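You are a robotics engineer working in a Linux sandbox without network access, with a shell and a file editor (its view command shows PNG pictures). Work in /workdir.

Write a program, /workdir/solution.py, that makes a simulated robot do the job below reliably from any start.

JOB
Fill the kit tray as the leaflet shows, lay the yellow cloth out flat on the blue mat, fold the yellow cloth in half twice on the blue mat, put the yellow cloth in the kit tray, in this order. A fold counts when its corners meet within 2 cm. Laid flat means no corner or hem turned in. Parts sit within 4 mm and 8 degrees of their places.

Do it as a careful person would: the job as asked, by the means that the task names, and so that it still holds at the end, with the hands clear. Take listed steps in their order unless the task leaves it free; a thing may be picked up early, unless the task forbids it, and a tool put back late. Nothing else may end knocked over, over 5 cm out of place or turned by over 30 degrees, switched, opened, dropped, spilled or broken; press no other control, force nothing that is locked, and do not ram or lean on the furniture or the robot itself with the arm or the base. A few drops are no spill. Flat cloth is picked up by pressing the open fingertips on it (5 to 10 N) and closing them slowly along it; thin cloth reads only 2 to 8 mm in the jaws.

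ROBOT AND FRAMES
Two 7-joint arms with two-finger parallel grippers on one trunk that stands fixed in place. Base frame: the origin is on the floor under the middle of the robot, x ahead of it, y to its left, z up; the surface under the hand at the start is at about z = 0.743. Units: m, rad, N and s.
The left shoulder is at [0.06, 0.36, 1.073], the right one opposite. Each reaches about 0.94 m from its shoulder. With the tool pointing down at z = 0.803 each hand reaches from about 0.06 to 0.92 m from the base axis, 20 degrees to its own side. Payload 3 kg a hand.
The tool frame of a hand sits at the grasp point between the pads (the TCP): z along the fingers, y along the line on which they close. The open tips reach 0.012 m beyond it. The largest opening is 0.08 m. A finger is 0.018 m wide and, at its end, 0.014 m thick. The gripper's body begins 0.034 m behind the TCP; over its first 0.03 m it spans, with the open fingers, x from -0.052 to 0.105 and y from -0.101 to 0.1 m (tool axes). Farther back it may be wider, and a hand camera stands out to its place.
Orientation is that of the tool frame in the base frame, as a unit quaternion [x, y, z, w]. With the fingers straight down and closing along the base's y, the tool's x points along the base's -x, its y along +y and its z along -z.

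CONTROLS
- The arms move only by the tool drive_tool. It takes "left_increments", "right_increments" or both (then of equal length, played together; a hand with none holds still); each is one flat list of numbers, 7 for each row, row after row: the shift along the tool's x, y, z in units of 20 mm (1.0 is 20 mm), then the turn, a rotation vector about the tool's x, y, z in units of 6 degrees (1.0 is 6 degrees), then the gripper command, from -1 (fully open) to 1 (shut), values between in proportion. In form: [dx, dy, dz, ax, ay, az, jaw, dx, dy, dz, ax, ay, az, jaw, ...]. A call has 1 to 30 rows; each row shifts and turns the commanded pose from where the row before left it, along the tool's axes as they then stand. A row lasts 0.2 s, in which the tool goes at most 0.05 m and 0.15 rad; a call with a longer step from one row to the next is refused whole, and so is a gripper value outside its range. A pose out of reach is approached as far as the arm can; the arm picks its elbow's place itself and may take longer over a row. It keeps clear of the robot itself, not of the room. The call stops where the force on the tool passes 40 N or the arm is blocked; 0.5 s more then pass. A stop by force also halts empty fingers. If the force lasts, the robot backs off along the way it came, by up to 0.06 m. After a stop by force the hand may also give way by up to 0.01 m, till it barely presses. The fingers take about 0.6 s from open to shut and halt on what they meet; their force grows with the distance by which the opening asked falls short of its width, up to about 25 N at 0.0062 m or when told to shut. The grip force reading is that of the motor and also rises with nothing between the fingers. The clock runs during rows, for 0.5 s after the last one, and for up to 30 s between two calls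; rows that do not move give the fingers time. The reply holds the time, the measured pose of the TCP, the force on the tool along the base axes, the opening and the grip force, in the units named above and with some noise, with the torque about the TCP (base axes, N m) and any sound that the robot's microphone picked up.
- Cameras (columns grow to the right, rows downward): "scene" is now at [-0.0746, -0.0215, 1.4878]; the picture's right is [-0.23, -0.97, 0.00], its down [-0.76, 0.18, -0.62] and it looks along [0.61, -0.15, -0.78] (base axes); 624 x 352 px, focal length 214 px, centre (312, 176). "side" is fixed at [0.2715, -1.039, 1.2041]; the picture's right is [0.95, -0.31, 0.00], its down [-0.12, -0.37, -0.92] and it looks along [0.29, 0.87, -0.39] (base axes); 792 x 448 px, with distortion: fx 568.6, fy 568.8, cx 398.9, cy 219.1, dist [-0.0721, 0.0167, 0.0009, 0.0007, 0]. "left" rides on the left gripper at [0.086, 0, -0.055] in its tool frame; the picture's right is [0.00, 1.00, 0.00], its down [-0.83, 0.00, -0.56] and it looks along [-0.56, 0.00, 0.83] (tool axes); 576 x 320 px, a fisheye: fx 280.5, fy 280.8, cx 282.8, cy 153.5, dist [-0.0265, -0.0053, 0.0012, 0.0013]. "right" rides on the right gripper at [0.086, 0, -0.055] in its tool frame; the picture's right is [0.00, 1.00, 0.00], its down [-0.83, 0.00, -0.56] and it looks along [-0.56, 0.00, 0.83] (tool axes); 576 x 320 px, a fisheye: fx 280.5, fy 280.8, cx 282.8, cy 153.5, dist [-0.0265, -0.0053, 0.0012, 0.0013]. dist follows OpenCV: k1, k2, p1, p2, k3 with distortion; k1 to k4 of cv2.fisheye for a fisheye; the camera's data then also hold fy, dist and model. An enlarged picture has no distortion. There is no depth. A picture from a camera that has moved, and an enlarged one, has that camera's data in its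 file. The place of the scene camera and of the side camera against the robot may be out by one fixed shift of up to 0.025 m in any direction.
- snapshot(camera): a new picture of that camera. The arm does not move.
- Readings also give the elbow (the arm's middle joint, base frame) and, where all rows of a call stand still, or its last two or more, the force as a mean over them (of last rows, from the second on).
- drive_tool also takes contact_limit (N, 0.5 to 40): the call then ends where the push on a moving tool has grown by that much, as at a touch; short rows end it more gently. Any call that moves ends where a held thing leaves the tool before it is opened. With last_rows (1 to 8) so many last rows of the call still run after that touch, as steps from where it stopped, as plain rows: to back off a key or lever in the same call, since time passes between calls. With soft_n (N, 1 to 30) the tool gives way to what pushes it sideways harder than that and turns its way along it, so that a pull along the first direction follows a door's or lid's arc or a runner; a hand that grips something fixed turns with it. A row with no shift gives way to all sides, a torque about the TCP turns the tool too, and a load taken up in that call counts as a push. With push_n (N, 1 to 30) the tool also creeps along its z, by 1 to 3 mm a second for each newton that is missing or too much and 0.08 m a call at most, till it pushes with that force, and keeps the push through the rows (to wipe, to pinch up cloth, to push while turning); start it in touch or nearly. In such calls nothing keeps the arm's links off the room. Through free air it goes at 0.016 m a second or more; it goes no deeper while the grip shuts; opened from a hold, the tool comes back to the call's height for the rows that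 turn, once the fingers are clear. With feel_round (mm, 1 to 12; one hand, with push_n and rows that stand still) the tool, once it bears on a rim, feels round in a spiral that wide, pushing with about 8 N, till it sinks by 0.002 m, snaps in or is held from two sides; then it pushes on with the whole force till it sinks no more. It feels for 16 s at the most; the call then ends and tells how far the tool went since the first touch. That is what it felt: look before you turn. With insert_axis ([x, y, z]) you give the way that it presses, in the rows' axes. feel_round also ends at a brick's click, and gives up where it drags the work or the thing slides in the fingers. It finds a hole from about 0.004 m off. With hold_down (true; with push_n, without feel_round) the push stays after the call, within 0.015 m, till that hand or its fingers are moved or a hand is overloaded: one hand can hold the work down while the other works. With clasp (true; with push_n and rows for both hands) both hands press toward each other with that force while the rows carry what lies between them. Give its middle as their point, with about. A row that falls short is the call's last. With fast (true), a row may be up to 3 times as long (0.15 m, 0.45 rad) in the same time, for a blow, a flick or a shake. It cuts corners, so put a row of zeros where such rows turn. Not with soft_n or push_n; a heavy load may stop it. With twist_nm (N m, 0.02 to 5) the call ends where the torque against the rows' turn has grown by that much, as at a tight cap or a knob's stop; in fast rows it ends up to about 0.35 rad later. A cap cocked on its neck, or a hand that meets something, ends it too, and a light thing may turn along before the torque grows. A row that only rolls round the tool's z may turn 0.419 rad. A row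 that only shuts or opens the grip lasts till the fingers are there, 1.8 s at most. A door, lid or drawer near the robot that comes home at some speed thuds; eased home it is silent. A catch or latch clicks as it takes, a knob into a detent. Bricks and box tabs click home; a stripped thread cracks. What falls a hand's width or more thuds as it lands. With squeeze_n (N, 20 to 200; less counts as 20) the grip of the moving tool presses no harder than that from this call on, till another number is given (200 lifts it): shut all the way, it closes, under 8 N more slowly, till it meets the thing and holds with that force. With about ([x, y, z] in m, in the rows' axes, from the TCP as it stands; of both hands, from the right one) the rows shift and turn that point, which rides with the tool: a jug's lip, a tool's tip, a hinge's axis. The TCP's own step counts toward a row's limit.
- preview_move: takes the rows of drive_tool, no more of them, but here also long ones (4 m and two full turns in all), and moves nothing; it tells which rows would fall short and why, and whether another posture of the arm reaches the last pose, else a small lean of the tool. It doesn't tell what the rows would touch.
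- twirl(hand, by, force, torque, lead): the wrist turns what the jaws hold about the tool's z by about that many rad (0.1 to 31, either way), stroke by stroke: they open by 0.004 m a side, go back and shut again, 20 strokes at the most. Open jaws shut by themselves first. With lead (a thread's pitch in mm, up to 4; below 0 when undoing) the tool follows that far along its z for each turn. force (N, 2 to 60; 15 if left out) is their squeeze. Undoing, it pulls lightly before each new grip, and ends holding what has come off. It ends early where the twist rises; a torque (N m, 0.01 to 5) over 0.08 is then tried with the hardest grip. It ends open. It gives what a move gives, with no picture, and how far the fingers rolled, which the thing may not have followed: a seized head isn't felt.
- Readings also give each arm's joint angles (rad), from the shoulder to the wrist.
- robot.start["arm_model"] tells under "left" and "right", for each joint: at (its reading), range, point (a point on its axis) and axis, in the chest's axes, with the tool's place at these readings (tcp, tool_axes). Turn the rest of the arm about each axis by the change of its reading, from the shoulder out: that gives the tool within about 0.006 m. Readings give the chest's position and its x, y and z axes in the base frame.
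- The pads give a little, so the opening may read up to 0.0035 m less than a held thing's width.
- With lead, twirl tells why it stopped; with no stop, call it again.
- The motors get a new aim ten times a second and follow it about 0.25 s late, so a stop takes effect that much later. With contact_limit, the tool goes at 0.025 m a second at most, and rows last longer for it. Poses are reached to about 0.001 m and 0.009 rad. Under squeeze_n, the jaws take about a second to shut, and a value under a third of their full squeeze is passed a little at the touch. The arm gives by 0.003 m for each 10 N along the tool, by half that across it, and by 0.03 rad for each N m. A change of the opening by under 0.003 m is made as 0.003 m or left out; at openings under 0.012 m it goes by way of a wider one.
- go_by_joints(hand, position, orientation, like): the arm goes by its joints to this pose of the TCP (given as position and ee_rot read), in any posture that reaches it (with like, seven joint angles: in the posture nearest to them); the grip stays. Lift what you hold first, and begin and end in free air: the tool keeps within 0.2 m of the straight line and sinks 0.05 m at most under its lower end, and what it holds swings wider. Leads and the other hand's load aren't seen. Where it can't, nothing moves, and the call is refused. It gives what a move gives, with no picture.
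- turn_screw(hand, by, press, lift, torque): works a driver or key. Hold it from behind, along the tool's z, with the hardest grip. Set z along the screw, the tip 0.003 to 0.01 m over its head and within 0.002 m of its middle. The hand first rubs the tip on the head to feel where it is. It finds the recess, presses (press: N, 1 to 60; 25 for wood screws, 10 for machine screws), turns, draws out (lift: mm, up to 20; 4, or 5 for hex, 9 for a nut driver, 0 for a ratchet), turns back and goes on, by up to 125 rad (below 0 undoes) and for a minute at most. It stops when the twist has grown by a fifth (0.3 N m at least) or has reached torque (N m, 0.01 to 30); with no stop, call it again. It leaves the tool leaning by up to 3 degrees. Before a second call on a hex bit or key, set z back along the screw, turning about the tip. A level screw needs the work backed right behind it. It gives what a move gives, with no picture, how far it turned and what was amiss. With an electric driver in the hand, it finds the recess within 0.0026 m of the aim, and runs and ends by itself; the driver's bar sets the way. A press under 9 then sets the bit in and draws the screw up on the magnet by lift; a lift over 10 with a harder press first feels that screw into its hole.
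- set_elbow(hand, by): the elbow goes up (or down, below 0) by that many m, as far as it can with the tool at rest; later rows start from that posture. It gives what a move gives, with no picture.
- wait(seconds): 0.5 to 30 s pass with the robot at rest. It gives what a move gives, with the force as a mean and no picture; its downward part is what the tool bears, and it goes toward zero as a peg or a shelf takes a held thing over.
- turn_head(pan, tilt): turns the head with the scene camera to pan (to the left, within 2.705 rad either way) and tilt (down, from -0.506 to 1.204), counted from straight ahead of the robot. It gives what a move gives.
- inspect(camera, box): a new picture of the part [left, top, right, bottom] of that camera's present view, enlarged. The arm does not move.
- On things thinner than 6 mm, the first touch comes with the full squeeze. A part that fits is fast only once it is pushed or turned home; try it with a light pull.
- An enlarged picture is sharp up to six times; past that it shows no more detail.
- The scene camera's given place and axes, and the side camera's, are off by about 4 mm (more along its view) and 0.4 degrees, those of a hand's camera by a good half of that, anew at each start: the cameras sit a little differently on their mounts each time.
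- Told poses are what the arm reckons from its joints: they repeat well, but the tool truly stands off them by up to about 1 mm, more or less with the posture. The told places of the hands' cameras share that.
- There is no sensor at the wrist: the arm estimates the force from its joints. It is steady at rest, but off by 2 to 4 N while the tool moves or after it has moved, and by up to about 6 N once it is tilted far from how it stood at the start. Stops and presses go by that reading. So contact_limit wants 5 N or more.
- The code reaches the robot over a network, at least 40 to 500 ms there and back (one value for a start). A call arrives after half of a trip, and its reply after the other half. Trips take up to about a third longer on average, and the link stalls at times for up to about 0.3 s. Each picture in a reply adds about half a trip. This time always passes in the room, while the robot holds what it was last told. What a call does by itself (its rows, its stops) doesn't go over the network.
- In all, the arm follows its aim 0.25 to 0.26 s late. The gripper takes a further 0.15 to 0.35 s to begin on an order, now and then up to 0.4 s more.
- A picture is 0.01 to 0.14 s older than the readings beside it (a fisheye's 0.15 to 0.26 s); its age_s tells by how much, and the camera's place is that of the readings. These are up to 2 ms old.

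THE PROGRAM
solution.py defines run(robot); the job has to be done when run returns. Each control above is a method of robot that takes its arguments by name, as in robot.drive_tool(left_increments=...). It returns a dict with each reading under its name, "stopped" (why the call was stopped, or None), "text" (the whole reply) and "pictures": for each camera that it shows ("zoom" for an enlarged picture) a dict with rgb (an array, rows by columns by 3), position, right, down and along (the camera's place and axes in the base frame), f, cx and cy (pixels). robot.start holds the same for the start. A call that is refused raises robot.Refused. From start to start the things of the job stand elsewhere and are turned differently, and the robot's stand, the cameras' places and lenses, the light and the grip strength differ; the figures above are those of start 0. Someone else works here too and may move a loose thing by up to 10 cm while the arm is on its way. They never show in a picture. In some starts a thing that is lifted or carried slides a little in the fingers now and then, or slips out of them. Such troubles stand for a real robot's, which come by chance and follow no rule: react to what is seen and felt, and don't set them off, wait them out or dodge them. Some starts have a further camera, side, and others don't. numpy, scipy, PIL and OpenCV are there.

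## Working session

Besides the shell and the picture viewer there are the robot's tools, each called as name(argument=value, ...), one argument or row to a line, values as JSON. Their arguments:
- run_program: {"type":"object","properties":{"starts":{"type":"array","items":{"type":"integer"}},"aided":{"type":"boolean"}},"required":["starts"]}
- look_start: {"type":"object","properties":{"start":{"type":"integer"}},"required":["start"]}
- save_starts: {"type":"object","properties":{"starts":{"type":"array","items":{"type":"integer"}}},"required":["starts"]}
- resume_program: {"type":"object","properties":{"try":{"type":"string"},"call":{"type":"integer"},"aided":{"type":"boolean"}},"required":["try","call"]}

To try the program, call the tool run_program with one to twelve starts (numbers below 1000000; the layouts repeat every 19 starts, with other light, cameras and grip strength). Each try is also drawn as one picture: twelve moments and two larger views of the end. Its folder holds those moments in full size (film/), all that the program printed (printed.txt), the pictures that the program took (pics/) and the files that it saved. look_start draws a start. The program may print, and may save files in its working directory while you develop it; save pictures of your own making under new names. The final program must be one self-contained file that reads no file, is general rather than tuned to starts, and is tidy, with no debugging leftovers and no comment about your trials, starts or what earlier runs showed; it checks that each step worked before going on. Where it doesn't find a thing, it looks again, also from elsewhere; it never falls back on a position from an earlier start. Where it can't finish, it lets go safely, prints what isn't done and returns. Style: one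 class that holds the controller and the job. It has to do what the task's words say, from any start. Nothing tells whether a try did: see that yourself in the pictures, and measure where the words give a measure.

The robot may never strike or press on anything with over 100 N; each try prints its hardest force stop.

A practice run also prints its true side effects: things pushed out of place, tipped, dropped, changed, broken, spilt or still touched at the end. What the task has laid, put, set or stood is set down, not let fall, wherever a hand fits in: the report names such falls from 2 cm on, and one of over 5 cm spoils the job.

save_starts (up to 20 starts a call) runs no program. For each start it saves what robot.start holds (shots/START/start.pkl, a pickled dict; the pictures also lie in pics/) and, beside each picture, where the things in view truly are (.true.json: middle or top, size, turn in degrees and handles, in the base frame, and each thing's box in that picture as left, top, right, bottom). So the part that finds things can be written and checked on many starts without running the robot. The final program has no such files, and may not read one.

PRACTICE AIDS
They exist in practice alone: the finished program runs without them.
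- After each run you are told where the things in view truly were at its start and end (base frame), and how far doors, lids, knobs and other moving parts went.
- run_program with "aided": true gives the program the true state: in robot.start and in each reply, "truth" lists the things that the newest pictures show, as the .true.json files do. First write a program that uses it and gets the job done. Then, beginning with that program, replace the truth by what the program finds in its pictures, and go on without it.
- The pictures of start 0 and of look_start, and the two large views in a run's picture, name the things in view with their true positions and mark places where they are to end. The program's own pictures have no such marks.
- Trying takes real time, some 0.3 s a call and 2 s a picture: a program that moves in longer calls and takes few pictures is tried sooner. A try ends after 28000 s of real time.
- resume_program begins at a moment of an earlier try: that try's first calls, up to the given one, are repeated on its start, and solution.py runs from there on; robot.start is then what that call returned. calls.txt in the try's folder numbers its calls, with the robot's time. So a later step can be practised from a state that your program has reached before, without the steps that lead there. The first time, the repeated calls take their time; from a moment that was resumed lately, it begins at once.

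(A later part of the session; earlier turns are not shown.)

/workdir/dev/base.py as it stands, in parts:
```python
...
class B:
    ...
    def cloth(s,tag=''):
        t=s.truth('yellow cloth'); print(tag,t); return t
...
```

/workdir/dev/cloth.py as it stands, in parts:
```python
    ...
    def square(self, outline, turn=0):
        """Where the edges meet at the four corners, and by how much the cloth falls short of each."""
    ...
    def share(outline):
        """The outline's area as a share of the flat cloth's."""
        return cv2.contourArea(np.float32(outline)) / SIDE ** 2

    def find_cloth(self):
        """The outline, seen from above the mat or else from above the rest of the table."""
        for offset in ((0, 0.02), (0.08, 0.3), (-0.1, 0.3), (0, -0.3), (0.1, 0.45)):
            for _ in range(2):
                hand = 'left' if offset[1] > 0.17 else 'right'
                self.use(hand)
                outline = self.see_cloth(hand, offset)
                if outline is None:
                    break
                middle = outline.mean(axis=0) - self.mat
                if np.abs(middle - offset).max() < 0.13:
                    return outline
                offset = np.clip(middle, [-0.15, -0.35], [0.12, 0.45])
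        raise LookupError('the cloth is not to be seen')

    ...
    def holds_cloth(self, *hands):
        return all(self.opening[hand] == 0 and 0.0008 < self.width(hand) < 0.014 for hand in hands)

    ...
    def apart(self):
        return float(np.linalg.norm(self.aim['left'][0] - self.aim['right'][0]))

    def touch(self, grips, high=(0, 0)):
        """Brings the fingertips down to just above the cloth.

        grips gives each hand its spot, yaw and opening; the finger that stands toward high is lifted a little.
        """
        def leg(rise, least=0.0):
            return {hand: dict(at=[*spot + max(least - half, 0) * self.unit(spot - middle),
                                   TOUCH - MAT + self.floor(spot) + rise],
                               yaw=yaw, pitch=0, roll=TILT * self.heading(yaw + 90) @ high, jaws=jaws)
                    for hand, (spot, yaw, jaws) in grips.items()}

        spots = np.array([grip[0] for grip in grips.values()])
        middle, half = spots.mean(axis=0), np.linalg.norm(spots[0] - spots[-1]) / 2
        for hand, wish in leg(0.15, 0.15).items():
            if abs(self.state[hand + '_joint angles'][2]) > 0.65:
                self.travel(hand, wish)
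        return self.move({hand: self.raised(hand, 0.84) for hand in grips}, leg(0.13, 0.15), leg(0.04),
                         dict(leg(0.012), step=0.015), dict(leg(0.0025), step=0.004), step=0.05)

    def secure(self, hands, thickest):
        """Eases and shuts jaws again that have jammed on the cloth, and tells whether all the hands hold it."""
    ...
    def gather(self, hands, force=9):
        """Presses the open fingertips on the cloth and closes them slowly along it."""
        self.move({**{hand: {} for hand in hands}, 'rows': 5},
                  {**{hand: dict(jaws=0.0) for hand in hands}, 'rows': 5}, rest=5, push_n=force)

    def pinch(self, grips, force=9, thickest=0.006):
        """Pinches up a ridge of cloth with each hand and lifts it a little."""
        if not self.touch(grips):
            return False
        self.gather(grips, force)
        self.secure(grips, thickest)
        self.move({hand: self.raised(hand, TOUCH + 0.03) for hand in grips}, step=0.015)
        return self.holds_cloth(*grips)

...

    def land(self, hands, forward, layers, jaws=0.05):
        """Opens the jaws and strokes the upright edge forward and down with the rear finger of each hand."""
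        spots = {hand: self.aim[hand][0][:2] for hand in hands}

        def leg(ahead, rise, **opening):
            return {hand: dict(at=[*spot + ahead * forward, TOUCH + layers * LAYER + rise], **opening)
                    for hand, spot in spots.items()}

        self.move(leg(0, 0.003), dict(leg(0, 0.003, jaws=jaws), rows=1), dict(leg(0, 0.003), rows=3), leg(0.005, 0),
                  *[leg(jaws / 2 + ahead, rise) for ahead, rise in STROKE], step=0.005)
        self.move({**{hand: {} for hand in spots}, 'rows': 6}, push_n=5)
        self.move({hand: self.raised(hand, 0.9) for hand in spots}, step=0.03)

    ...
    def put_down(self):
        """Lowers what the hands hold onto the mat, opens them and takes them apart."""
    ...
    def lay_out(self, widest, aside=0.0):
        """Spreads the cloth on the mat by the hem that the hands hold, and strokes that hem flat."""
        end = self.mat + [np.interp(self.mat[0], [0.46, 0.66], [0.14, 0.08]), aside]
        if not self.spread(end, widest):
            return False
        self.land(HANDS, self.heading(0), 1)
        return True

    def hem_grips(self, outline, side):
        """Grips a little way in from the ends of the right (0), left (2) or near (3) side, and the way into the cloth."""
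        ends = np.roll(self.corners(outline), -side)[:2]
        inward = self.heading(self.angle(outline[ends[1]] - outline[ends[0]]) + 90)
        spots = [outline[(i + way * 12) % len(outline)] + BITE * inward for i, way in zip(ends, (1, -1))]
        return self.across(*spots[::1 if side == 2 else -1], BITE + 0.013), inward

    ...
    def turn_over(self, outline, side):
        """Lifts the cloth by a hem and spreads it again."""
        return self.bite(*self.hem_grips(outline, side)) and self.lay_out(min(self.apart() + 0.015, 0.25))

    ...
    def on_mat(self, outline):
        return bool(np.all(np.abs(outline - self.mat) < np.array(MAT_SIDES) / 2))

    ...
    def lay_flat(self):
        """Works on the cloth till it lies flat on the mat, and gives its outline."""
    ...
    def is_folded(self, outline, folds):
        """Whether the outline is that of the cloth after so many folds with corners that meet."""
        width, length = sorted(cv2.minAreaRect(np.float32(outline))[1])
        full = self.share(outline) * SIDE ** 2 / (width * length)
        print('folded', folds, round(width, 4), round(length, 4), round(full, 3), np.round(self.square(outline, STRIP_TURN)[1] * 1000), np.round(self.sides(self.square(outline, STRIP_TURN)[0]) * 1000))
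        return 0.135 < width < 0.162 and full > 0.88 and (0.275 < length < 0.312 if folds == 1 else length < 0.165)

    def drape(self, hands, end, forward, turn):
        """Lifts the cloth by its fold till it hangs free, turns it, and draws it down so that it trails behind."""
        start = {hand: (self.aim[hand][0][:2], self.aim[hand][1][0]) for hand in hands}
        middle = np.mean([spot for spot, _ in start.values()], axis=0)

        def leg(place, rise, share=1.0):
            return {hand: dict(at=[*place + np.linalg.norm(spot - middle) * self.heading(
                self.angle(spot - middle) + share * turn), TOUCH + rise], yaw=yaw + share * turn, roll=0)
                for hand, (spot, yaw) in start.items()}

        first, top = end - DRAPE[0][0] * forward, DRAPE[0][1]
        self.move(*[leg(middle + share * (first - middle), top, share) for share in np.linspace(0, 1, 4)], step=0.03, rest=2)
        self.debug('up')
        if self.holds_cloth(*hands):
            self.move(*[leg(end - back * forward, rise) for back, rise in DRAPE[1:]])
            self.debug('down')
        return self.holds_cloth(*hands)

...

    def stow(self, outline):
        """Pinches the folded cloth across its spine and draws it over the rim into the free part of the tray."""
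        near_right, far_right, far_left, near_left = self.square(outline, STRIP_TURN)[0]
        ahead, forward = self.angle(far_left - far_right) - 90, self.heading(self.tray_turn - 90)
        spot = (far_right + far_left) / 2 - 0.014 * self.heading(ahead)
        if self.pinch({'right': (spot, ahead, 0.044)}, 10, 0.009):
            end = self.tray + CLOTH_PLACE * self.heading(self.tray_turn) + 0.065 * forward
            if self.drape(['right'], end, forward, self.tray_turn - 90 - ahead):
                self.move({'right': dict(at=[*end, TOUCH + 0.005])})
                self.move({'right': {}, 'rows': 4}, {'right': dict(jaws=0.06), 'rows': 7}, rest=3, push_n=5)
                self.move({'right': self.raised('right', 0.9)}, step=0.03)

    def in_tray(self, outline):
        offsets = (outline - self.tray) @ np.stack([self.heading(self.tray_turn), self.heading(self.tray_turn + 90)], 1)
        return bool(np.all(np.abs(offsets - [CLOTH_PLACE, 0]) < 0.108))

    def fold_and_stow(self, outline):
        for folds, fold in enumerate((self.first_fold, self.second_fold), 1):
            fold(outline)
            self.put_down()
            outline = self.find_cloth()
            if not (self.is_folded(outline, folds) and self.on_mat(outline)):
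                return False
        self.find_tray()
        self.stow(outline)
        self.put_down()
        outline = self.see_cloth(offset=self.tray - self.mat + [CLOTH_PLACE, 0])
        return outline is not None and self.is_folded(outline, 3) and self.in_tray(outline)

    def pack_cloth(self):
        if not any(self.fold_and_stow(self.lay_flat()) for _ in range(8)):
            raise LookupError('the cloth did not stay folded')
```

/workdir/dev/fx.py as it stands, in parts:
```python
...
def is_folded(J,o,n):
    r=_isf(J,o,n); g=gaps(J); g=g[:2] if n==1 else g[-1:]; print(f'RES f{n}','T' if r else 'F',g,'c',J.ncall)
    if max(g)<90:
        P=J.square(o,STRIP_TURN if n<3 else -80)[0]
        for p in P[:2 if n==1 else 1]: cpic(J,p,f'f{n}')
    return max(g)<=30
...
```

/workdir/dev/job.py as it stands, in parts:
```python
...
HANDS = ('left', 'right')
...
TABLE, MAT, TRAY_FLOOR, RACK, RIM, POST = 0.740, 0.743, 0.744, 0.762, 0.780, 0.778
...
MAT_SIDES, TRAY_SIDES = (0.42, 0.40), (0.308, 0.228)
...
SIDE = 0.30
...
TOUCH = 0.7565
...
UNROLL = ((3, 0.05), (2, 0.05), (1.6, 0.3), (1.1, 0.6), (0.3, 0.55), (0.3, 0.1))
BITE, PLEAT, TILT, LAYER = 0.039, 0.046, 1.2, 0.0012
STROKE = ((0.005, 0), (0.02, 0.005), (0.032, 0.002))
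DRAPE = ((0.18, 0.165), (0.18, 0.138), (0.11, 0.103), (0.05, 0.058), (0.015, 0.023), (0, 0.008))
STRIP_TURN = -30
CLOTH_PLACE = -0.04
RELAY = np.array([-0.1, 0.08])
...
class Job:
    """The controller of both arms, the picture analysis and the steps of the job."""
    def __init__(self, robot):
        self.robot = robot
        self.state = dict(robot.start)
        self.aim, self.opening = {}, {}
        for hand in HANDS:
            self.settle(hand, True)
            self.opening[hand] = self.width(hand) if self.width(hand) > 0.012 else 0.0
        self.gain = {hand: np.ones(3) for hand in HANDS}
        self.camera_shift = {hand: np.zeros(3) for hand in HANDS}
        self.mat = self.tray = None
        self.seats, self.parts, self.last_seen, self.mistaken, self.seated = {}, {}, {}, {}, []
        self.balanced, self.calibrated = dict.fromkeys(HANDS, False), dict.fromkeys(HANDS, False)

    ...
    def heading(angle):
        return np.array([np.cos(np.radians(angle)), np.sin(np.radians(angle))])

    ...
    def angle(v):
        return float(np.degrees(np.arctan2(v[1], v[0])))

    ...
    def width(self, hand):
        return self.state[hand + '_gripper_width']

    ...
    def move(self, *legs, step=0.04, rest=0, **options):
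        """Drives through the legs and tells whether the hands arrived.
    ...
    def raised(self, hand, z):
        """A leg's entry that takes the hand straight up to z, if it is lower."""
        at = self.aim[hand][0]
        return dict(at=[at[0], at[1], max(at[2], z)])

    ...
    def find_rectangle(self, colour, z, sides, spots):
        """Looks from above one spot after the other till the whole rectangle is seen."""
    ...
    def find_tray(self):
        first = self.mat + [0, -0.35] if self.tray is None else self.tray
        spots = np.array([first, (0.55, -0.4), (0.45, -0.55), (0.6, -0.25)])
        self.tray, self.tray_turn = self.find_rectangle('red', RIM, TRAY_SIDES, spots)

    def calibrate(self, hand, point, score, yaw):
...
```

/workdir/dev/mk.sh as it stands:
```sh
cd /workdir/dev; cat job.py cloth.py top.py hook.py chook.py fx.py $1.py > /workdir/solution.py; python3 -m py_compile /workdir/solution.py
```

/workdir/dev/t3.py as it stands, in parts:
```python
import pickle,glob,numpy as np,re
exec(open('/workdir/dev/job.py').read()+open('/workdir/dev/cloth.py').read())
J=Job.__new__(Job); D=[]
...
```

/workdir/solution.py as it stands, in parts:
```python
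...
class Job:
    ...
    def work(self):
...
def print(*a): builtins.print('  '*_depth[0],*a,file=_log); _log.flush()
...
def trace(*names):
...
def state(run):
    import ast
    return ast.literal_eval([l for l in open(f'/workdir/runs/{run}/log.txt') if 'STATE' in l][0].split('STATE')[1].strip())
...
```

View /workdir/dev/m.png

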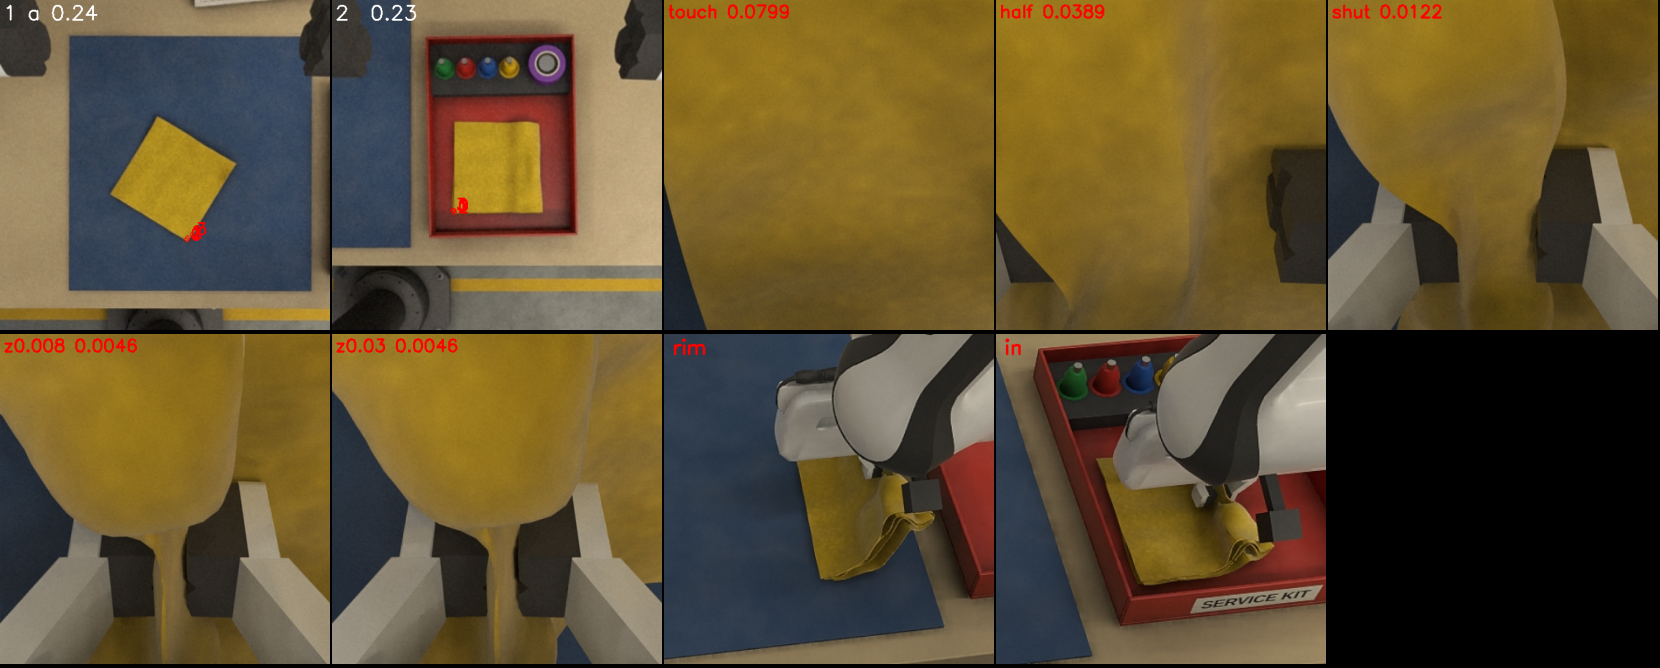

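```bash
cd /workdir; python3 - <<'E'
s=open('dev/cloth.py').read()
a=s.index("    def pinch(self, grips, force=9"); b=s.index("    def land(self")
s=s[:a]+'''    def pinch(self, grips):
        """Pinches up a ridge of cloth with each hand and lifts it a little."""
        if not self.touch(grips):
            return False
        self.gather(grips)
        self.secure(grips, 0.006)
        self.move({hand: self.raised(hand, TOUCH + 0.03) for hand in grips}, step=0.015)
        return self.holds_cloth(*grips)

    def bite(self, grips, inward, force=8, tilt=1.2):
        """Holds the cloth down with one finger at each spot and pushes its edge up against that one with the other."""
        def leg(rows, behind, opening):
            return {**{hand: dict(at=[*spot - behind * jaws * inward, self.aim[hand][0][2]], jaws=opening * jaws)
                       for hand, (spot, _, jaws) in grips.items()}, 'rows': rows}

        if not self.touch({hand: (spot - inward * jaws / 2, yaw, jaws) for hand, (spot, yaw, jaws) in grips.items()},
                          tilt * inward):
            return False
        n = round(grips['right'][2] / 0.009)
        self.move(leg(5, 0.5, 1), leg(2, 0.5, 1 - 2 / n), leg(n - 2, 0.05 + 0.9 / n, 0), leg(2, 0.05, 0),
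                  rest=5, push_n=force)
        return True

'''+s[b:]
s=s.replace("roll=TILT * self.heading(yaw + 90) @ high","roll=self.heading(yaw + 90) @ high")
s=s.replace("the finger that stands toward high is lifted a little.","the hands roll by as many degrees as high is long,\n        lifting the finger that stands toward it.")
s=s.replace('''        return self.bite(*self.hem_grips(outline, side)) and self.lay_out(min(self.apart() + 0.015, 0.25))''','''        return (self.bite(*self.hem_grips(outline, side)) and self.secure(HANDS, 0.0046)
                and self.lay_out(min(self.apart() + 0.015, 0.25)))''')
s=s.replace("def drape(self, hands, end, forward, turn):","def drape(self, hands, end, forward, turn, path=DRAPE):")
s=s.replace("first, top = end - DRAPE[0][0] * forward, DRAPE[0][1]","first, top = end - path[0][0] * forward, path[0][1]").replace("for back, rise in DRAPE[1:]]","for back, rise in path[1:]]")
a=s.index("    def stow(self"); 
s=s[:a]+'''    def stow(self, outline):
        """Pushes the folded cloth's spine up to an arch, grips that and draws it over the rim into the tray."""
        self.find_tray()
        near_right, far_right, far_left, near_left = self.square(outline, STRIP_TURN)[0]
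        ahead = self.angle(far_left - far_right) - 90
        inward, forward = -self.heading(ahead), self.heading(self.tray_turn - 90)
        if not self.bite({'right': ((far_right + far_left) / 2 + SIDE / 4 * inward, ahead + 90, 0.08)}, inward, 14, -2):
            return
        self.move({'right': dict(self.raised('right', TOUCH + 0.008), roll=0)}, step=0.004, rest=1)
        end = self.tray + CLOTH_PLACE * self.heading(self.tray_turn) - 0.002 * forward
        if self.width('right') > 0.0027 and self.drape(['right'], end, forward, self.tray_turn - 90 - ahead, OVER_RIM):
            self.land(['right'], forward, 4)
        elif self.aim['right'][0][2] < TOUCH + 0.01:
            self.land(['right'], -inward, 4)

    def in_tray(self, outline):
        offsets = (outline - self.tray) @ np.stack([self.heading(self.tray_turn), self.heading(self.tray_turn + 90)], 1)
        return bool(np.all(np.abs(offsets - [CLOTH_PLACE, 0]) < 0.108))

    def fold_and_stow(self, outline):
        """Takes the flat cloth through both folds into the tray; a step that left it as it was is tried again."""
        steps, done = (self.first_fold, self.second_fold, self.stow), 0
        for _ in range(6):
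            steps[done](outline)
            self.put_down()
            outline = self.find_cloth(self.tray + [CLOTH_PLACE, 0] if done == 2 else None)
            if done == 2 and self.in_tray(outline):
                return self.is_folded(outline, 3)
            if self.on_mat(outline) and done < 2 and self.is_folded(outline, done + 1):
                done += 1
            elif not (done and self.on_mat(outline) and self.is_folded(outline, done)):
                break
        return False

    def pack_cloth(self):
        if not any(self.fold_and_stow(self.lay_flat()) for _ in range(8)):
            raise LookupError('the cloth did not stay folded')
'''
s=s.replace('''    def find_cloth(self):
        """The outline, seen from above the mat or else from above the rest of the table."""
        for offset in ((0, 0.02), (0.08, 0.3), (-0.1, 0.3), (0, -0.3), (0.1, 0.45)):
''','''    def find_cloth(self, expected=None):
        """The outline, seen from above where it is expected, or else from above the mat and the rest of the table."""
        offsets = [(0, 0.02), (0.08, 0.3), (-0.1, 0.3), (0, -0.3), (0.1, 0.45)]
        for offset in offsets if expected is None else [expected - self.mat, *offsets]:
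''')
open('dev/cloth.py','w').write(s)
s=open('dev/job.py').read()
s=s.replace("BITE, PLEAT, TILT, LAYER = 0.039, 0.046, 1.2, 0.0012","BITE, PLEAT, LAYER = 0.039, 0.046, 0.0012")
s=s.replace("STRIP_TURN = -30\n","OVER_RIM = ((0.19, 0.06), (0.04, 0.06), (0, 0.012))\nSTRIP_TURN = -30\n")
s=s.replace('''        self.tray, self.tray_turn = self.find_rectangle('red', RIM, TRAY_SIDES, spots)
''','''        tray, turn = self.find_rectangle('red', RIM, TRAY_SIDES, spots)
        if self.seats and (np.linalg.norm(tray - self.tray) > 0.006 or abs(turn - self.tray_turn) > 2):
            axes = np.stack([self.heading(turn - self.tray_turn), self.heading(turn - self.tray_turn + 90)])
            self.seats = {colour: tray + (seat - self.tray) @ axes for colour, seat in self.seats.items()}
        self.tray, self.tray_turn = tray, turn
''').replace("self.mat = self.tray = None\n","self.mat = self.tray = self.tray_turn = None\n")
open('dev/job.py','w').write(s)
s=open('dev/fx.py').read()
s=s.replace("    if max(g)<90:\n","    if max(g)<90 and CLOSEUPS:\n")+"CLOSEUPS=False\n"
open('dev/fx.py','w').write(s)
E
cat > dev/d5.py <<'E'
trace('unfold','turn_over','smooth','unroll','first_fold','second_fold','stow','fetch','advance','check_kit')
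_pc=Job.pack_cloth
def pack_cloth(J):
    J.t0=J.state['time']; print('RES start t',int(J.t0),'c',J.ncall)
    print('STATE',dict(mat=J.mat.tolist(),shift=J.camera_shift['right'].tolist(),gain=J.gain['right'].tolist(),tray=J.tray.tolist(),turn=J.tray_turn,seats={k:v.tolist() for k,v in J.seats.items()}))
    _fl=J.flatness
    def fl(o):
        if J.state['time']>J.t0+CAP and J.share(o)<0.8 or J.state['time']>J.t0+CAP+150: raise LookupError('time')
        return _fl(o)
    J.flatness=fl; _pc(J); print('RES done t',int(J.state['time']))
Job.pack_cloth=pack_cloth
def dev(J): J.work()
CAP=700
E
sh dev/mk.sh d5; grep -n TILT solution.py; cat dev/ev.sh
```

```text
cd /workdir; for d in $(ls -d runs/$1_start* | sort -t t -k3 -n); do echo "${d##*start}: $(grep -E 'Not done|length|SHORT|pinch ->|left the|passed its|blocked|Error|apart|^ *RES|^end|^ *(unroll|smooth|fetch|turn_over|unfold) arr' $d/log.txt | sed -E 's/.*length (0\.[0-9]{3}).*/L\1/; s/.*apart 0\.([0-9]{1,3})[0-9]* 0\.([0-9]{1,3})[0-9]* (.).*/A\1-\2\3/; s/.*pinch -> T.*/p/; s/.*pinch -> F[a-z]* (.*)/pF\1/; s/.*SHORT.*/SHORT/; s/.*left the tool.*/LOST/; s/.*passed its.*/FORCE/; s/.*blocked.*/BLOCK/; s/^ *RES//; s/^ *(unroll|fetch|smooth|turn_over|unfold|fold) arr[^)]*\) ?(-?[0-9]?).*/\1\2/' | tr '\n' ' ')"; done
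```

run_program(
  starts=[38,39,40,41,42,43,44,45,46,47,48,49],
  aided=true,
)

```text
start 38: the program ran to its end; ended at 1038 s after 468 calls; force stops 0; side effects: none; picture: runs/096_start38/film.png
truly, at the start (base frame, m): green service fuse middle [0.41, 0.199, 0.765], turned 63.0 degrees; red service fuse middle [0.522, 0.177, 0.765], turned 118.0 degrees; blue service fuse middle [0.424, 0.317, 0.765], turned -141.0 degrees; yellow service fuse middle [0.505, 0.12, 0.765], turned -28.0 degrees; purple tape roll middle [0.525, 0.256, 0.749], turned 45.0 degrees; yellow cloth middle [0.716, 0.13, 0.76], its own corners [[0.717, 0.244, 0.742], [0.683, 0.173, 0.741], [0.669, -0.004, 0.744], [0.754, 0.129, 0.755]], 22% lying open; blue mat top [0.61, -0.12, 0.743], turned -90.0 degrees; kit tray top [0.54, -0.465, 0.744], turned -90.0 degrees; kit tray middle [0.58, -0.465, 0.76], turned -90.0 degrees
truly, at the end (base frame, m): green service fuse middle [0.689, -0.378, 0.769], turned 55.0 degrees; red service fuse middle [0.689, -0.412, 0.769], turned 138.0 degrees; blue service fuse middle [0.69, -0.444, 0.769], turned -106.0 degrees; yellow service fuse middle [0.69, -0.479, 0.769], turned -6.0 degrees; purple tape roll middle [0.69, -0.537, 0.771], turned 79.0 degrees; yellow cloth middle [0.665, -0.175, 0.748], its own corners [[0.72, -0.019, 0.744], [0.726, -0.249, 0.744], [0.513, -0.281, 0.764], [0.737, -0.236, 0.775]], 45% lying open; blue mat top [0.61, -0.12, 0.743], turned -90.0 degrees; kit tray top [0.54, -0.465, 0.744], turned -90.0 degrees; kit tray middle [0.58, -0.465, 0.76], turned -90.0 degrees

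start 39: the program ran to its end; ended at 1235 s after 530 calls; force stops 1, the hardest at 40 N; side effects: none; picture: runs/096_start39/film.png
truly, at the start (base frame, m): green service fuse middle [0.555, 0.367, 0.765], turned 113.0 degrees; red service fuse middle [0.491, 0.33, 0.765], turned 100.0 degrees; blue service fuse middle [0.611, 0.164, 0.765], turned -81.0 degrees; yellow service fuse middle [0.492, 0.249, 0.765], turned -9.0 degrees; purple tape roll middle [0.579, 0.275, 0.749], turned 74.0 degrees; yellow cloth middle [0.803, 0.257, 0.758], its own corners [[0.84, 0.346, 0.741], [0.787, 0.278, 0.741], [0.7, 0.189, 0.741], [0.892, 0.2, 0.742]], 26% lying open; blue mat top [0.66, -0.07, 0.743], turned -90.0 degrees; kit tray top [0.59, -0.415, 0.744], turned -90.0 degrees; kit tray middle [0.63, -0.415, 0.76], turned -90.0 degrees
truly, at the end (base frame, m): green service fuse middle [0.74, -0.328, 0.769], turned 146.0 degrees; red service fuse middle [0.74, -0.361, 0.769], turned 134.0 degrees; blue service fuse middle [0.74, -0.396, 0.769], turned -46.0 degrees; yellow service fuse middle [0.74, -0.428, 0.769], turned 24.0 degrees; purple tape roll middle [0.739, -0.487, 0.771], turned 107.0 degrees; yellow cloth middle [0.563, 0.289, 0.754], its own corners [[0.518, 0.256, 0.768], [0.543, 0.373, 0.74], [0.49, 0.181, 0.761], [0.596, 0.141, 0.741]], 33% lying open; blue mat top [0.66, -0.07, 0.743], turned -90.0 degrees; kit tray top [0.59, -0.415, 0.744], turned -90.0 degrees; kit tray middle [0.63, -0.415, 0.76], turned -90.0 degrees

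start 40: the program ran to its end; ended at 1048 s after 425 calls; force stops 0; side effects: none; picture: runs/096_start40/film.png
truly, at the start (base frame, m): green service fuse middle [0.355, 0.205, 0.765], turned 42.0 degrees; red service fuse middle [0.437, 0.375, 0.765], turned 46.0 degrees; blue service fuse middle [0.3, 0.24, 0.765], turned -159.0 degrees; yellow service fuse middle [0.319, 0.287, 0.765], turned 104.0 degrees; purple tape roll middle [0.479, 0.29, 0.749], turned -55.0 degrees; yellow cloth middle [0.579, 0.257, 0.757], its own corners [[0.622, 0.357, 0.741], [0.572, 0.292, 0.74], [0.484, 0.179, 0.744], [0.62, 0.238, 0.743]], 20% lying open; blue mat top [0.51, -0.02, 0.743], turned -90.0 degrees; kit tray top [0.44, -0.365, 0.744], turned -90.0 degrees
truly, at the end (base frame, m): green service fuse middle [0.59, -0.278, 0.769], turned 49.0 degrees; red service fuse middle [0.589, -0.312, 0.769], turned 68.0 degrees; blue service fuse middle [0.59, -0.346, 0.769], turned -177.0 degrees; yellow service fuse middle [0.589, -0.38, 0.769], turned 156.0 degrees; purple tape roll middle [0.59, -0.437, 0.771], turned -35.0 degrees; yellow cloth middle [0.487, 0.04, 0.753], its own corners [[0.468, 0.041, 0.744], [0.416, 0.118, 0.751], [0.385, 0.019, 0.744], [0.426, 0.014, 0.746]], 30% lying open; blue mat top [0.51, -0.02, 0.743], turned -90.0 degrees; kit tray top [0.44, -0.365, 0.744], turned -90.0 degrees; kit tray middle [0.48, -0.365, 0.76], turned -90.0 degrees

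start 41: the program ran to its end; ended at 833 s after 368 calls; force stops 0; side effects: none; picture: runs/096_start41/film.png
truly, at the start (base frame, m): green service fuse middle [0.537, 0.388, 0.765], turned -107.0 degrees; red service fuse middle [0.542, 0.439, 0.765], turned 121.0 degrees; blue service fuse middle [0.452, 0.457, 0.765], turned 46.0 degrees; yellow service fuse middle [0.428, 0.223, 0.765], turned 49.0 degrees; purple tape roll middle [0.519, 0.29, 0.749], turned 51.0 degrees; yellow cloth middle [0.706, 0.252, 0.758], its own corners [[0.742, 0.346, 0.741], [0.7, 0.27, 0.741], [0.62, 0.17, 0.744], [0.647, 0.289, 0.741]], 24% lying open; blue mat top [0.61, -0.02, 0.743], turned -90.0 degrees; kit tray top [0.54, -0.365, 0.744], turned -90.0 degrees
truly, at the end (base frame, m): green service fuse middle [0.69, -0.279, 0.769], turned -78.0 degrees; red service fuse middle [0.691, -0.312, 0.769], turned 148.0 degrees; blue service fuse middle [0.69, -0.347, 0.769], turned 73.0 degrees; yellow service fuse middle [0.69, -0.381, 0.769], turned 61.0 degrees; purple tape roll middle [0.689, -0.438, 0.771], turned 76.0 degrees; yellow cloth middle [0.54, -0.376, 0.751], its own corners [[0.469, -0.312, 0.749], [0.473, -0.311, 0.755], [0.476, -0.312, 0.757], [0.479, -0.311, 0.763]], 21% lying open; blue mat top [0.61, -0.02, 0.743], turned -90.0 degrees; kit tray top [0.54, -0.366, 0.744], turned -90.0 degrees; kit tray middle [0.58, -0.366, 0.76], turned -90.0 degrees

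start 42: the program ran to its end; ended at 1038 s after 470 calls; force stops 1, the hardest at 40 N; side effects: none; picture: runs/096_start42/film.png
truly, at the start (base frame, m): green service fuse middle [0.476, 0.241, 0.765], turned 13.0 degrees; red service fuse middle [0.479, 0.125, 0.765], turned -175.0 degrees; blue service fuse middle [0.371, 0.134, 0.765], turned -141.0 degrees; yellow service fuse middle [0.616, 0.153, 0.765], turned -145.0 degrees; purple tape roll middle [0.579, 0.245, 0.749], turned 30.0 degrees; yellow cloth middle [0.765, 0.214, 0.761], its own corners [[0.796, 0.308, 0.741], [0.75, 0.226, 0.741], [0.685, 0.103, 0.741], [0.701, 0.255, 0.741]], 24% lying open; blue mat top [0.61, -0.12, 0.743], turned -90.0 degrees; kit tray top [0.54, -0.465, 0.744], turned -90.0 degrees; kit tray middle [0.58, -0.465, 0.76], turned -90.0 degrees; service kit leaflet middle [1.009, -0.265, 0.873], turned -77.0 degrees
truly, at the end (base frame, m): green service fuse middle [0.689, -0.376, 0.769], turned 28.0 degrees; red service fuse middle [0.69, -0.411, 0.769], turned -154.0 degrees; blue service fuse middle [0.689, -0.446, 0.769], turned -129.0 degrees; yellow service fuse middle [0.689, -0.479, 0.769], turned -110.0 degrees; purple tape roll middle [0.689, -0.535, 0.771], turned 65.0 degrees; yellow cloth middle [0.576, 0.333, 0.752], its own corners [[0.472, 0.269, 0.758], [0.628, 0.21, 0.769], [0.523, 0.414, 0.741], [0.528, 0.403, 0.749]], 35% lying open; blue mat top [0.61, -0.12, 0.743], turned -90.0 degrees; kit tray top [0.54, -0.465, 0.744], turned -90.0 degrees; kit tray middle [0.58, -0.465, 0.76], turned -90.0 degrees

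start 43: the program ran to its end; ended at 1047 s after 470 calls; force stops 0; side effects: none; picture: runs/096_start43/film.png
truly, at the start (base frame, m): green service fuse middle [0.503, 0.12, 0.765], turned 99.0 degrees; red service fuse middle [0.552, 0.155, 0.765], turned 126.0 degrees; blue service fuse middle [0.435, 0.272, 0.765], turned -96.0 degrees; yellow service fuse middle [0.504, 0.21, 0.765], turned 155.0 degrees; purple tape roll middle [0.55, 0.381, 0.749], turned 166.0 degrees; yellow cloth middle [0.738, 0.196, 0.761], its own corners [[0.778, 0.286, 0.741], [0.749, 0.201, 0.741], [0.67, 0.083, 0.743], [0.657, 0.203, 0.742]], 22% lying open; blue mat top [0.61, -0.12, 0.743], turned -90.0 degrees; kit tray top [0.54, -0.465, 0.744], turned -90.0 degrees; kit tray middle [0.58, -0.465, 0.76], turned -90.0 degrees; service kit leaflet middle [0.982, -0.351, 0.873], turned -79.0 degrees
truly, at the end (base frame, m): green service fuse middle [0.692, -0.375, 0.769], turned 122.0 degrees; red service fuse middle [0.692, -0.409, 0.769], turned 150.0 degrees; blue service fuse middle [0.693, -0.443, 0.769], turned -85.0 degrees; yellow service fuse middle [0.693, -0.475, 0.769], turned 15.0 degrees; purple tape roll middle [0.692, -0.533, 0.771], turned -141.0 degrees; yellow cloth middle [0.544, 0.302, 0.751], its own corners [[0.588, 0.222, 0.741], [0.524, 0.196, 0.778], [0.6, 0.439, 0.741], [0.543, 0.402, 0.773]], 28% lying open; blue mat top [0.61, -0.12, 0.743], turned -90.0 degrees; kit tray top [0.542, -0.463, 0.744], turned -90.0 degrees; kit tray middle [0.582, -0.463, 0.76], turned -90.0 degrees

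start 44: the program ran to its end; ended at 1015 s after 482 calls; force stops 4, the hardest at 40 N; side effects: none; picture: runs/096_start44/film.png
truly, at the start (base frame, m): green service fuse middle [0.554, 0.199, 0.765], turned 24.0 degrees; red service fuse middle [0.615, 0.169, 0.765], turned -7.0 degrees; blue service fuse middle [0.499, 0.191, 0.765], turned 0.0 degrees; yellow service fuse middle [0.533, 0.306, 0.765], turned -10.0 degrees; purple tape roll middle [0.673, 0.327, 0.749], turned 97.0 degrees; yellow cloth middle [0.746, 0.254, 0.758], its own corners [[0.816, 0.332, 0.741], [0.744, 0.291, 0.741], [0.62, 0.161, 0.74], [0.775, 0.275, 0.78]], 23% lying open; blue mat top [0.66, -0.07, 0.743], turned -90.0 degrees; kit tray top [0.59, -0.415, 0.744], turned -90.0 degrees; kit tray middle [0.63, -0.415, 0.76], turned -90.0 degrees
truly, at the end (base frame, m): green service fuse middle [0.74, -0.328, 0.769], turned 59.0 degrees; red service fuse middle [0.739, -0.362, 0.769], turned 25.0 degrees; blue service fuse middle [0.74, -0.396, 0.769], turned 48.0 degrees; yellow service fuse middle [0.74, -0.43, 0.769], turned 23.0 degrees; purple tape roll middle [0.74, -0.486, 0.771], turned 132.0 degrees; yellow cloth middle [0.705, -0.037, 0.75], its own corners [[0.741, 0.135, 0.742], [0.556, -0.053, 0.762], [0.751, -0.212, 0.744], [0.704, -0.016, 0.757]], 58% lying open; blue mat top [0.66, -0.07, 0.743], turned -90.0 degrees; kit tray top [0.59, -0.415, 0.744], turned -90.0 degrees; kit tray middle [0.63, -0.415, 0.76], turned -90.0 degrees

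start 45: the program ran to its end; ended at 974 s after 439 calls; force stops 0; side effects: none; picture: runs/096_start45/film.png
truly, at the start (base frame, m): green service fuse middle [0.37, 0.237, 0.765], turned 173.0 degrees; red service fuse middle [0.402, 0.105, 0.765], turned 164.0 degrees; blue service fuse middle [0.452, 0.141, 0.765], turned -154.0 degrees; yellow service fuse middle [0.472, 0.047, 0.765], turned -91.0 degrees; purple tape roll middle [0.557, 0.17, 0.749], turned -172.0 degrees; yellow cloth middle [0.681, 0.112, 0.759], its own corners [[0.714, 0.197, 0.741], [0.679, 0.109, 0.74], [0.588, 0.018, 0.744], [0.622, 0.169, 0.742]], 25% lying open; blue mat top [0.56, -0.17, 0.743], turned -90.0 degrees; kit tray top [0.49, -0.515, 0.744], turned -90.0 degrees; kit tray middle [0.53, -0.515, 0.76], turned -90.0 degrees
truly, at the end (base frame, m): green service fuse middle [0.641, -0.428, 0.769], turned -139.0 degrees; red service fuse middle [0.641, -0.462, 0.769], turned 170.0 degrees; blue service fuse middle [0.64, -0.497, 0.769], turned -135.0 degrees; yellow service fuse middle [0.64, -0.531, 0.769], turned -67.0 degrees; purple tape roll middle [0.641, -0.588, 0.771], turned -100.0 degrees; yellow cloth middle [0.469, -0.114, 0.752], its own corners [[0.578, -0.073, 0.76], [0.48, 0.018, 0.746], [0.493, -0.156, 0.747], [0.485, -0.286, 0.744]], 37% lying open; blue mat top [0.56, -0.17, 0.743], turned -90.0 degrees; kit tray top [0.49, -0.516, 0.744], turned -90.0 degrees; kit tray middle [0.53, -0.516, 0.76], turned -90.0 degrees

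start 46: the program ran to its end; ended at 1019 s after 474 calls; force stops 0; side effects: none; picture: runs/096_start46/film.png
truly, at the start (base frame, m): green service fuse middle [0.429, 0.2, 0.765], turned -178.0 degrees; red service fuse middle [0.506, 0.205, 0.765], turned 51.0 degrees; blue service fuse middle [0.575, 0.167, 0.765], turned -175.0 degrees; yellow service fuse middle [0.635, 0.261, 0.765], turned 157.0 degrees; purple tape roll middle [0.47, 0.314, 0.749], turned 4.0 degrees; yellow cloth middle [0.723, 0.226, 0.756], its own corners [[0.746, 0.328, 0.741], [0.72, 0.239, 0.74], [0.667, 0.092, 0.741], [0.643, 0.248, 0.76]], 26% lying open; blue mat top [0.61, -0.12, 0.743], turned -90.0 degrees; kit tray top [0.54, -0.465, 0.744], turned -90.0 degrees; kit tray middle [0.58, -0.465, 0.76], turned -90.0 degrees; service kit leaflet middle [1.003, -0.366, 0.873], turned -90.0 degrees
truly, at the end (base frame, m): green service fuse middle [0.692, -0.379, 0.769], turned -165.0 degrees; red service fuse middle [0.692, -0.412, 0.769], turned 89.0 degrees; blue service fuse middle [0.692, -0.446, 0.769], turned 179.0 degrees; yellow service fuse middle [0.692, -0.48, 0.769], turned -169.0 degrees; purple tape roll middle [0.69, -0.536, 0.771], turned 38.0 degrees; yellow cloth middle [0.567, -0.064, 0.753], its own corners [[0.467, -0.024, 0.744], [0.458, -0.077, 0.757], [0.53, -0.164, 0.744], [0.59, 0.037, 0.752]], 33% lying open; blue mat top [0.61, -0.12, 0.743], turned -90.0 degrees; kit tray top [0.541, -0.465, 0.744], turned -90.0 degrees; kit tray middle [0.581, -0.465, 0.76], turned -90.0 degrees

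start 47: the program ran to its end; ended at 503 s after 287 calls; force stops 0; side effects: none; picture: runs/096_start47/film.png
truly, at the start (base frame, m): green service fuse middle [0.479, 0.261, 0.765], turned -166.0 degrees; red service fuse middle [0.542, 0.485, 0.765], turned -65.0 degrees; blue service fuse middle [0.476, 0.373, 0.765], turned -56.0 degrees; yellow service fuse middle [0.426, 0.331, 0.765], turned 90.0 degrees; purple tape roll middle [0.379, 0.45, 0.749], turned 112.0 degrees; yellow cloth middle [0.679, 0.313, 0.76], its own corners [[0.693, 0.427, 0.741], [0.664, 0.343, 0.741], [0.627, 0.194, 0.744], [0.613, 0.242, 0.741]], 22% lying open; blue mat top [0.56, 0.03, 0.743], turned -90.0 degrees; kit tray top [0.49, -0.315, 0.744], turned -90.0 degrees; service kit leaflet middle [0.908, -0.244, 0.873], turned -87.0 degrees; kit tray middle [0.53, -0.315, 0.76], turned -90.0 degrees
truly, at the end (base frame, m): green service fuse middle [0.479, 0.261, 0.765], turned -166.0 degrees; red service fuse middle [0.542, 0.485, 0.765], turned -65.0 degrees; blue service fuse middle [0.478, 0.11, 0.768], turned -56.0 degrees; yellow service fuse middle [0.639, -0.329, 0.769], turned 112.0 degrees; purple tape roll middle [0.379, 0.45, 0.749], turned 112.0 degrees; yellow cloth middle [0.679, 0.313, 0.76], its own corners [[0.693, 0.427, 0.741], [0.664, 0.343, 0.741], [0.627, 0.194, 0.744], [0.613, 0.242, 0.741]], 22% lying open; blue mat top [0.56, 0.03, 0.743], turned -90.0 degrees; kit tray top [0.49, -0.315, 0.744], turned -90.0 degrees; kit tray middle [0.53, -0.315, 0.76], turned -90.0 degrees

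start 48: the program ran to its end; ended at 982 s after 446 calls; force stops 1, the hardest at 40 N; side effects: none; picture: runs/096_start48/film.png
truly, at the start (base frame, m): green service fuse middle [0.42, 0.114, 0.765], turned -169.0 degrees; red service fuse middle [0.494, 0.118, 0.765], turned -69.0 degrees; blue service fuse middle [0.361, 0.104, 0.765], turned -143.0 degrees; yellow service fuse middle [0.509, 0.245, 0.765], turned 9.0 degrees; purple tape roll middle [0.554, 0.319, 0.749], turned -132.0 degrees; yellow cloth middle [0.698, 0.122, 0.76], its own corners [[0.746, 0.229, 0.741], [0.689, 0.155, 0.741], [0.588, 0.029, 0.744], [0.737, 0.144, 0.788]], 23% lying open; blue mat top [0.56, -0.17, 0.743], turned -90.0 degrees; kit tray top [0.49, -0.515, 0.744], turned -90.0 degrees; kit tray middle [0.53, -0.515, 0.76], turned -90.0 degrees
truly, at the end (base frame, m): green service fuse middle [0.64, -0.428, 0.769], turned -152.0 degrees; red service fuse middle [0.64, -0.461, 0.769], turned -26.0 degrees; blue service fuse middle [0.639, -0.496, 0.769], turned -100.0 degrees; yellow service fuse middle [0.64, -0.529, 0.769], turned 45.0 degrees; purple tape roll middle [0.639, -0.586, 0.771], turned -101.0 degrees; yellow cloth middle [0.534, -0.084, 0.752], its own corners [[0.449, -0.169, 0.744], [0.546, -0.026, 0.744], [0.442, -0.077, 0.744], [0.444, -0.131, 0.751]], 32% lying open; blue mat top [0.56, -0.17, 0.743], turned -90.0 degrees; kit tray top [0.49, -0.515, 0.744], turned -90.0 degrees; kit tray middle [0.53, -0.515, 0.76], turned -90.0 degrees

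start 49: the program ran to its end; ended at 1232 s after 567 calls; force stops 1, the hardest at 40 N; side effects: none; picture: runs/096_start49/film.png
truly, at the start (base frame, m): green service fuse middle [0.496, 0.135, 0.765], turned 11.0 degrees; red service fuse middle [0.49, 0.221, 0.765], turned 76.0 degrees; blue service fuse middle [0.354, 0.121, 0.765], turned 103.0 degrees; yellow service fuse middle [0.403, 0.11, 0.765], turned -31.0 degrees; purple tape roll middle [0.518, 0.352, 0.749], turned 127.0 degrees; yellow cloth middle [0.636, 0.165, 0.758], its own corners [[0.682, 0.262, 0.741], [0.64, 0.187, 0.741], [0.57, 0.045, 0.744], [0.554, 0.148, 0.741]], 22% lying open; blue mat top [0.56, -0.12, 0.743], turned -90.0 degrees; kit tray top [0.49, -0.465, 0.744], turned -90.0 degrees; kit tray middle [0.53, -0.465, 0.76], turned -90.0 degrees; service kit leaflet middle [0.881, -0.418, 0.873], turned -93.0 degrees
truly, at the end (base frame, m): green service fuse middle [0.64, -0.376, 0.769], turned 43.0 degrees; red service fuse middle [0.64, -0.411, 0.769], turned -103.0 degrees; blue service fuse middle [0.639, -0.445, 0.769], turned -66.0 degrees; yellow service fuse middle [0.64, -0.479, 0.769], turned 55.0 degrees; purple tape roll middle [0.64, -0.536, 0.771], turned 159.0 degrees; yellow cloth middle [0.582, -0.11, 0.746], its own corners [[0.431, -0.254, 0.747], [0.718, -0.241, 0.744], [0.716, 0.014, 0.769], [0.452, 0.011, 0.744]], 92% lying open; blue mat top [0.56, -0.12, 0.743], turned -90.0 degrees; kit tray top [0.49, -0.465, 0.744], turned -90.0 degrees; kit tray middle [0.53, -0.465, 0.76], turned -90.0 degrees
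```

```bash
cd /workdir; sh dev/ev.sh 096
```

```text
38:  start t 245 c 137 unfold p L0.318 p A262-310F p A181-199T turn_over3 p A232-247F turn_over0 p SHORT SHORT SHORT SHORT turn_over0 p SHORT SHORT SHORT SHORT unfold p L0.284 p L0.248 p L0.293 p L0.333 p A278-325F p A182-198T turn_over2 SHORT pF[0.0504, 0.0516] turn_over2 SHORT pF[0.0504, 0.0516] turn_over2 SHORT pF[0.0504, 0.0538] unfold p L0.280 p L0.324 p A264-309T unfold p L0.327 p A259-296T unfold p L0.300 p L0.343 p A274-302T p A194-224T  Not done: lay out, fold and stow the cloth; check the tray (time). 
39:  start t 352 c 182 unfold p L0.270 p L0.301 p L0.336 p A270-303T p A174-199T turn_over3 p A238-246F smooth-1 smooth1 turn_over3 FORCE p A230-245F unroll1 smooth-1 smooth1  flat 0.97 289 406 t 749 c 338 p SHORT  f1 T [7, 12] c 358  f2 F [138] c 381  f1 F [9, 90] c 381 unfold p L0.292 p L0.301 p L0.247 p L0.283 p L0.252 unfold p L0.303 p L0.262 p L0.237 p L0.266 p L0.252  Not done: lay out, fold and stow the cloth; check the tray (time). 
40:  start t 289 c 141 unfold p L0.368 p A303-35F p LOST A186-226T unfold p L0.205 p L0.260 p L0.324 p A270-286T p A193-213T turn_over3 p A240-248F unroll3  flat 0.98 284 405 t 682 c 285 p  f1 T [12, 32] c 301 unfold p L0.364 p A297-343T p A215-230T turn_over3 p A239-247F smooth-1 smooth1  flat 0.99 290 409 t 943 c 382 p  f1 T [13, 14] c 398  f2 F [104] c 421  f1 F [41, 49] c 421  Not done: lay out, fold and stow the cloth; check the tray (time). 
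41:  start t 347 c 171 unfold p L0.238 p L0.255 p L0.228 p L0.307 p A252-302F p A194-230F turn_over3 p A241-247F smooth-1 smooth1  flat 0.99 290 410 t 669 c 296 p SHORT  f1 T [1, 3] c 316  f2 T [17] c 336 p  f3 F [10] c 353  done t 810 
42:  start t 243 c 137 unfold p L0.250 p L0.322 p A265-299T p A195-214T FORCE unfold p L0.307 pF[0.0] p L0.283 p L0.311 p A240-275T p A166-188T turn_over3 p A198-213F turn_over0 SHORT pF[0.0499, 0.0509] turn_over0 p SHORT SHORT SHORT SHORT SHORT SHORT unfold p L0.288 p L0.286 p L0.300 p A245-260T p SHORT SHORT SHORT unfold p L0.303 p L0.261 p L0.244 p L0.284 p L0.229  Not done: lay out, fold and stow the cloth; check the tray (time). 
43: LOST LOST  start t 337 c 179 unfold p L0.239 p L0.322 p A270-308T p A143-165T turn_over0 SHORT pF[0.0502, 0.0536] turn_over0 SHORT pF[0.0502, 0.0515] turn_over0 SHORT pF[0.0502, 0.0538] unfold p L0.281 p L0.336 p A274-299T p A180-196T turn_over3 p A236-243T unroll3 smooth-1 smooth1  flat 0.97 270 397 t 764 c 351 p  f1 T [12, 21] c 367  f2 F [101] c 390  f1 F [33, 39] c 390 unfold p L0.241 p L0.270 p L0.252 p L0.221 p L0.226  Not done: lay out, fold and stow the cloth; check the tray (time). 
44:  start t 285 c 166 unfold p L0.362 p A284-313T p A212-233T turn_over3 FORCE p A240-249F turn_over0 SHORT pF[0.0502, 0.0531] turn_over0 SHORT pF[0.0513, 0.051] SHORT unfold p L0.324 FORCE p A264-314F unfold p L0.330 p A265-304T unfold p L0.285 FORCE p L0.217 p L0.279 LOST p L0.244 p L0.315 LOST p A254-259T p SHORT unfold p L0.273 pF[0.0] p L0.283 p L0.304 FORCE p A239-251T p A24-24F  Not done: lay out, fold and stow the cloth; check the tray (time). 
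45: LOST  start t 230 c 125 unfold p L0.216 p L0.282 p L0.341 p A279-325T p A182-206T turn_over3 p A235-249F  flat 0.97 286 400 t 464 c 222 p SHORT  f1 T [3, 7] c 238  f2 F [80] c 258  f1 F [7, 28] c 258 unfold p L0.333 p A274-305T p SHORT unfold p L0.286 p L0.255 p L0.313 p A264-301T unfold p L0.304 p L0.274 p L0.306 p A257-300T  Not done: lay out, fold and stow the cloth; check the tray (time). 
46:  start t 238 c 134 unfold p L0.260 p L0.289 p L0.204 p L0.318 p A254-304F unfold p L0.333 p A270-319F p A158-179T unfold p L0.312 p A272-303T p A182-198T turn_over3 p A240-247F smooth-1 smooth1 turn_over3 p A246-25F unroll3 smooth-1 smooth1 turn_over3 p A235-247F unroll2 smooth-1 smooth1  flat 0.99 276 391 t 894 c 414 p  f1 T [4, 20] c 430  f2 F [67] c 450  f1 F [12, 23] c 450  f2 F [209] c 470  f1 F [53, 112] c 470  Not done: lay out, fold and stow the cloth; check the tray (time). 
47:  Not done: fill the tray; lay out, fold and stow the cloth; check the tray (the blue part could not be put in its place). 
48:  start t 271 c 151 unfold p L0.332 p A256-298T p A187-203T turn_over3 p A231-246F unroll2 turn_over3 p A237-25F smooth-1 smooth1  flat 0.98 290 413 t 531 c 261 p  f1 T [13, 13] c 277 unfold p L0.258 p L0.253 p L0.303 p A237-281T p A174-203T turn_over3 FORCE p A241-249F smooth-1 smooth1  flat 0.98 287 405 t 878 c 406 p  f1 T [17, 25] c 422  f2 F [172] c 442  f1 F [38, 54] c 442  Not done: lay out, fold and stow the cloth; check the tray (time). 
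49: LOST LOST  start t 363 c 209 unfold p L0.343 p A285-322T p A199-222T unfold p L0.355 p A278-307T p A163-184T turn_over3 p A228-243F smooth-1  flat 0.98 286 407 t 644 c 323 p  f1 T [12, 18] c 339  f2 F [172] c 359  f1 F [40, 47] c 359 unfold p L0.297 p L0.324 p A280-327F p A196-214T turn_over3 p A230-238T unroll1 turn_over3 p A235-243T unroll1 turn_over3 FORCE p A242-25F unroll3 smooth-1 smooth1 turn_over3 p A244-25F unfold p L0.339 p A275-310T p A203-216T  Not done: lay out, fold and stow the cloth; check the tray (time). 
```

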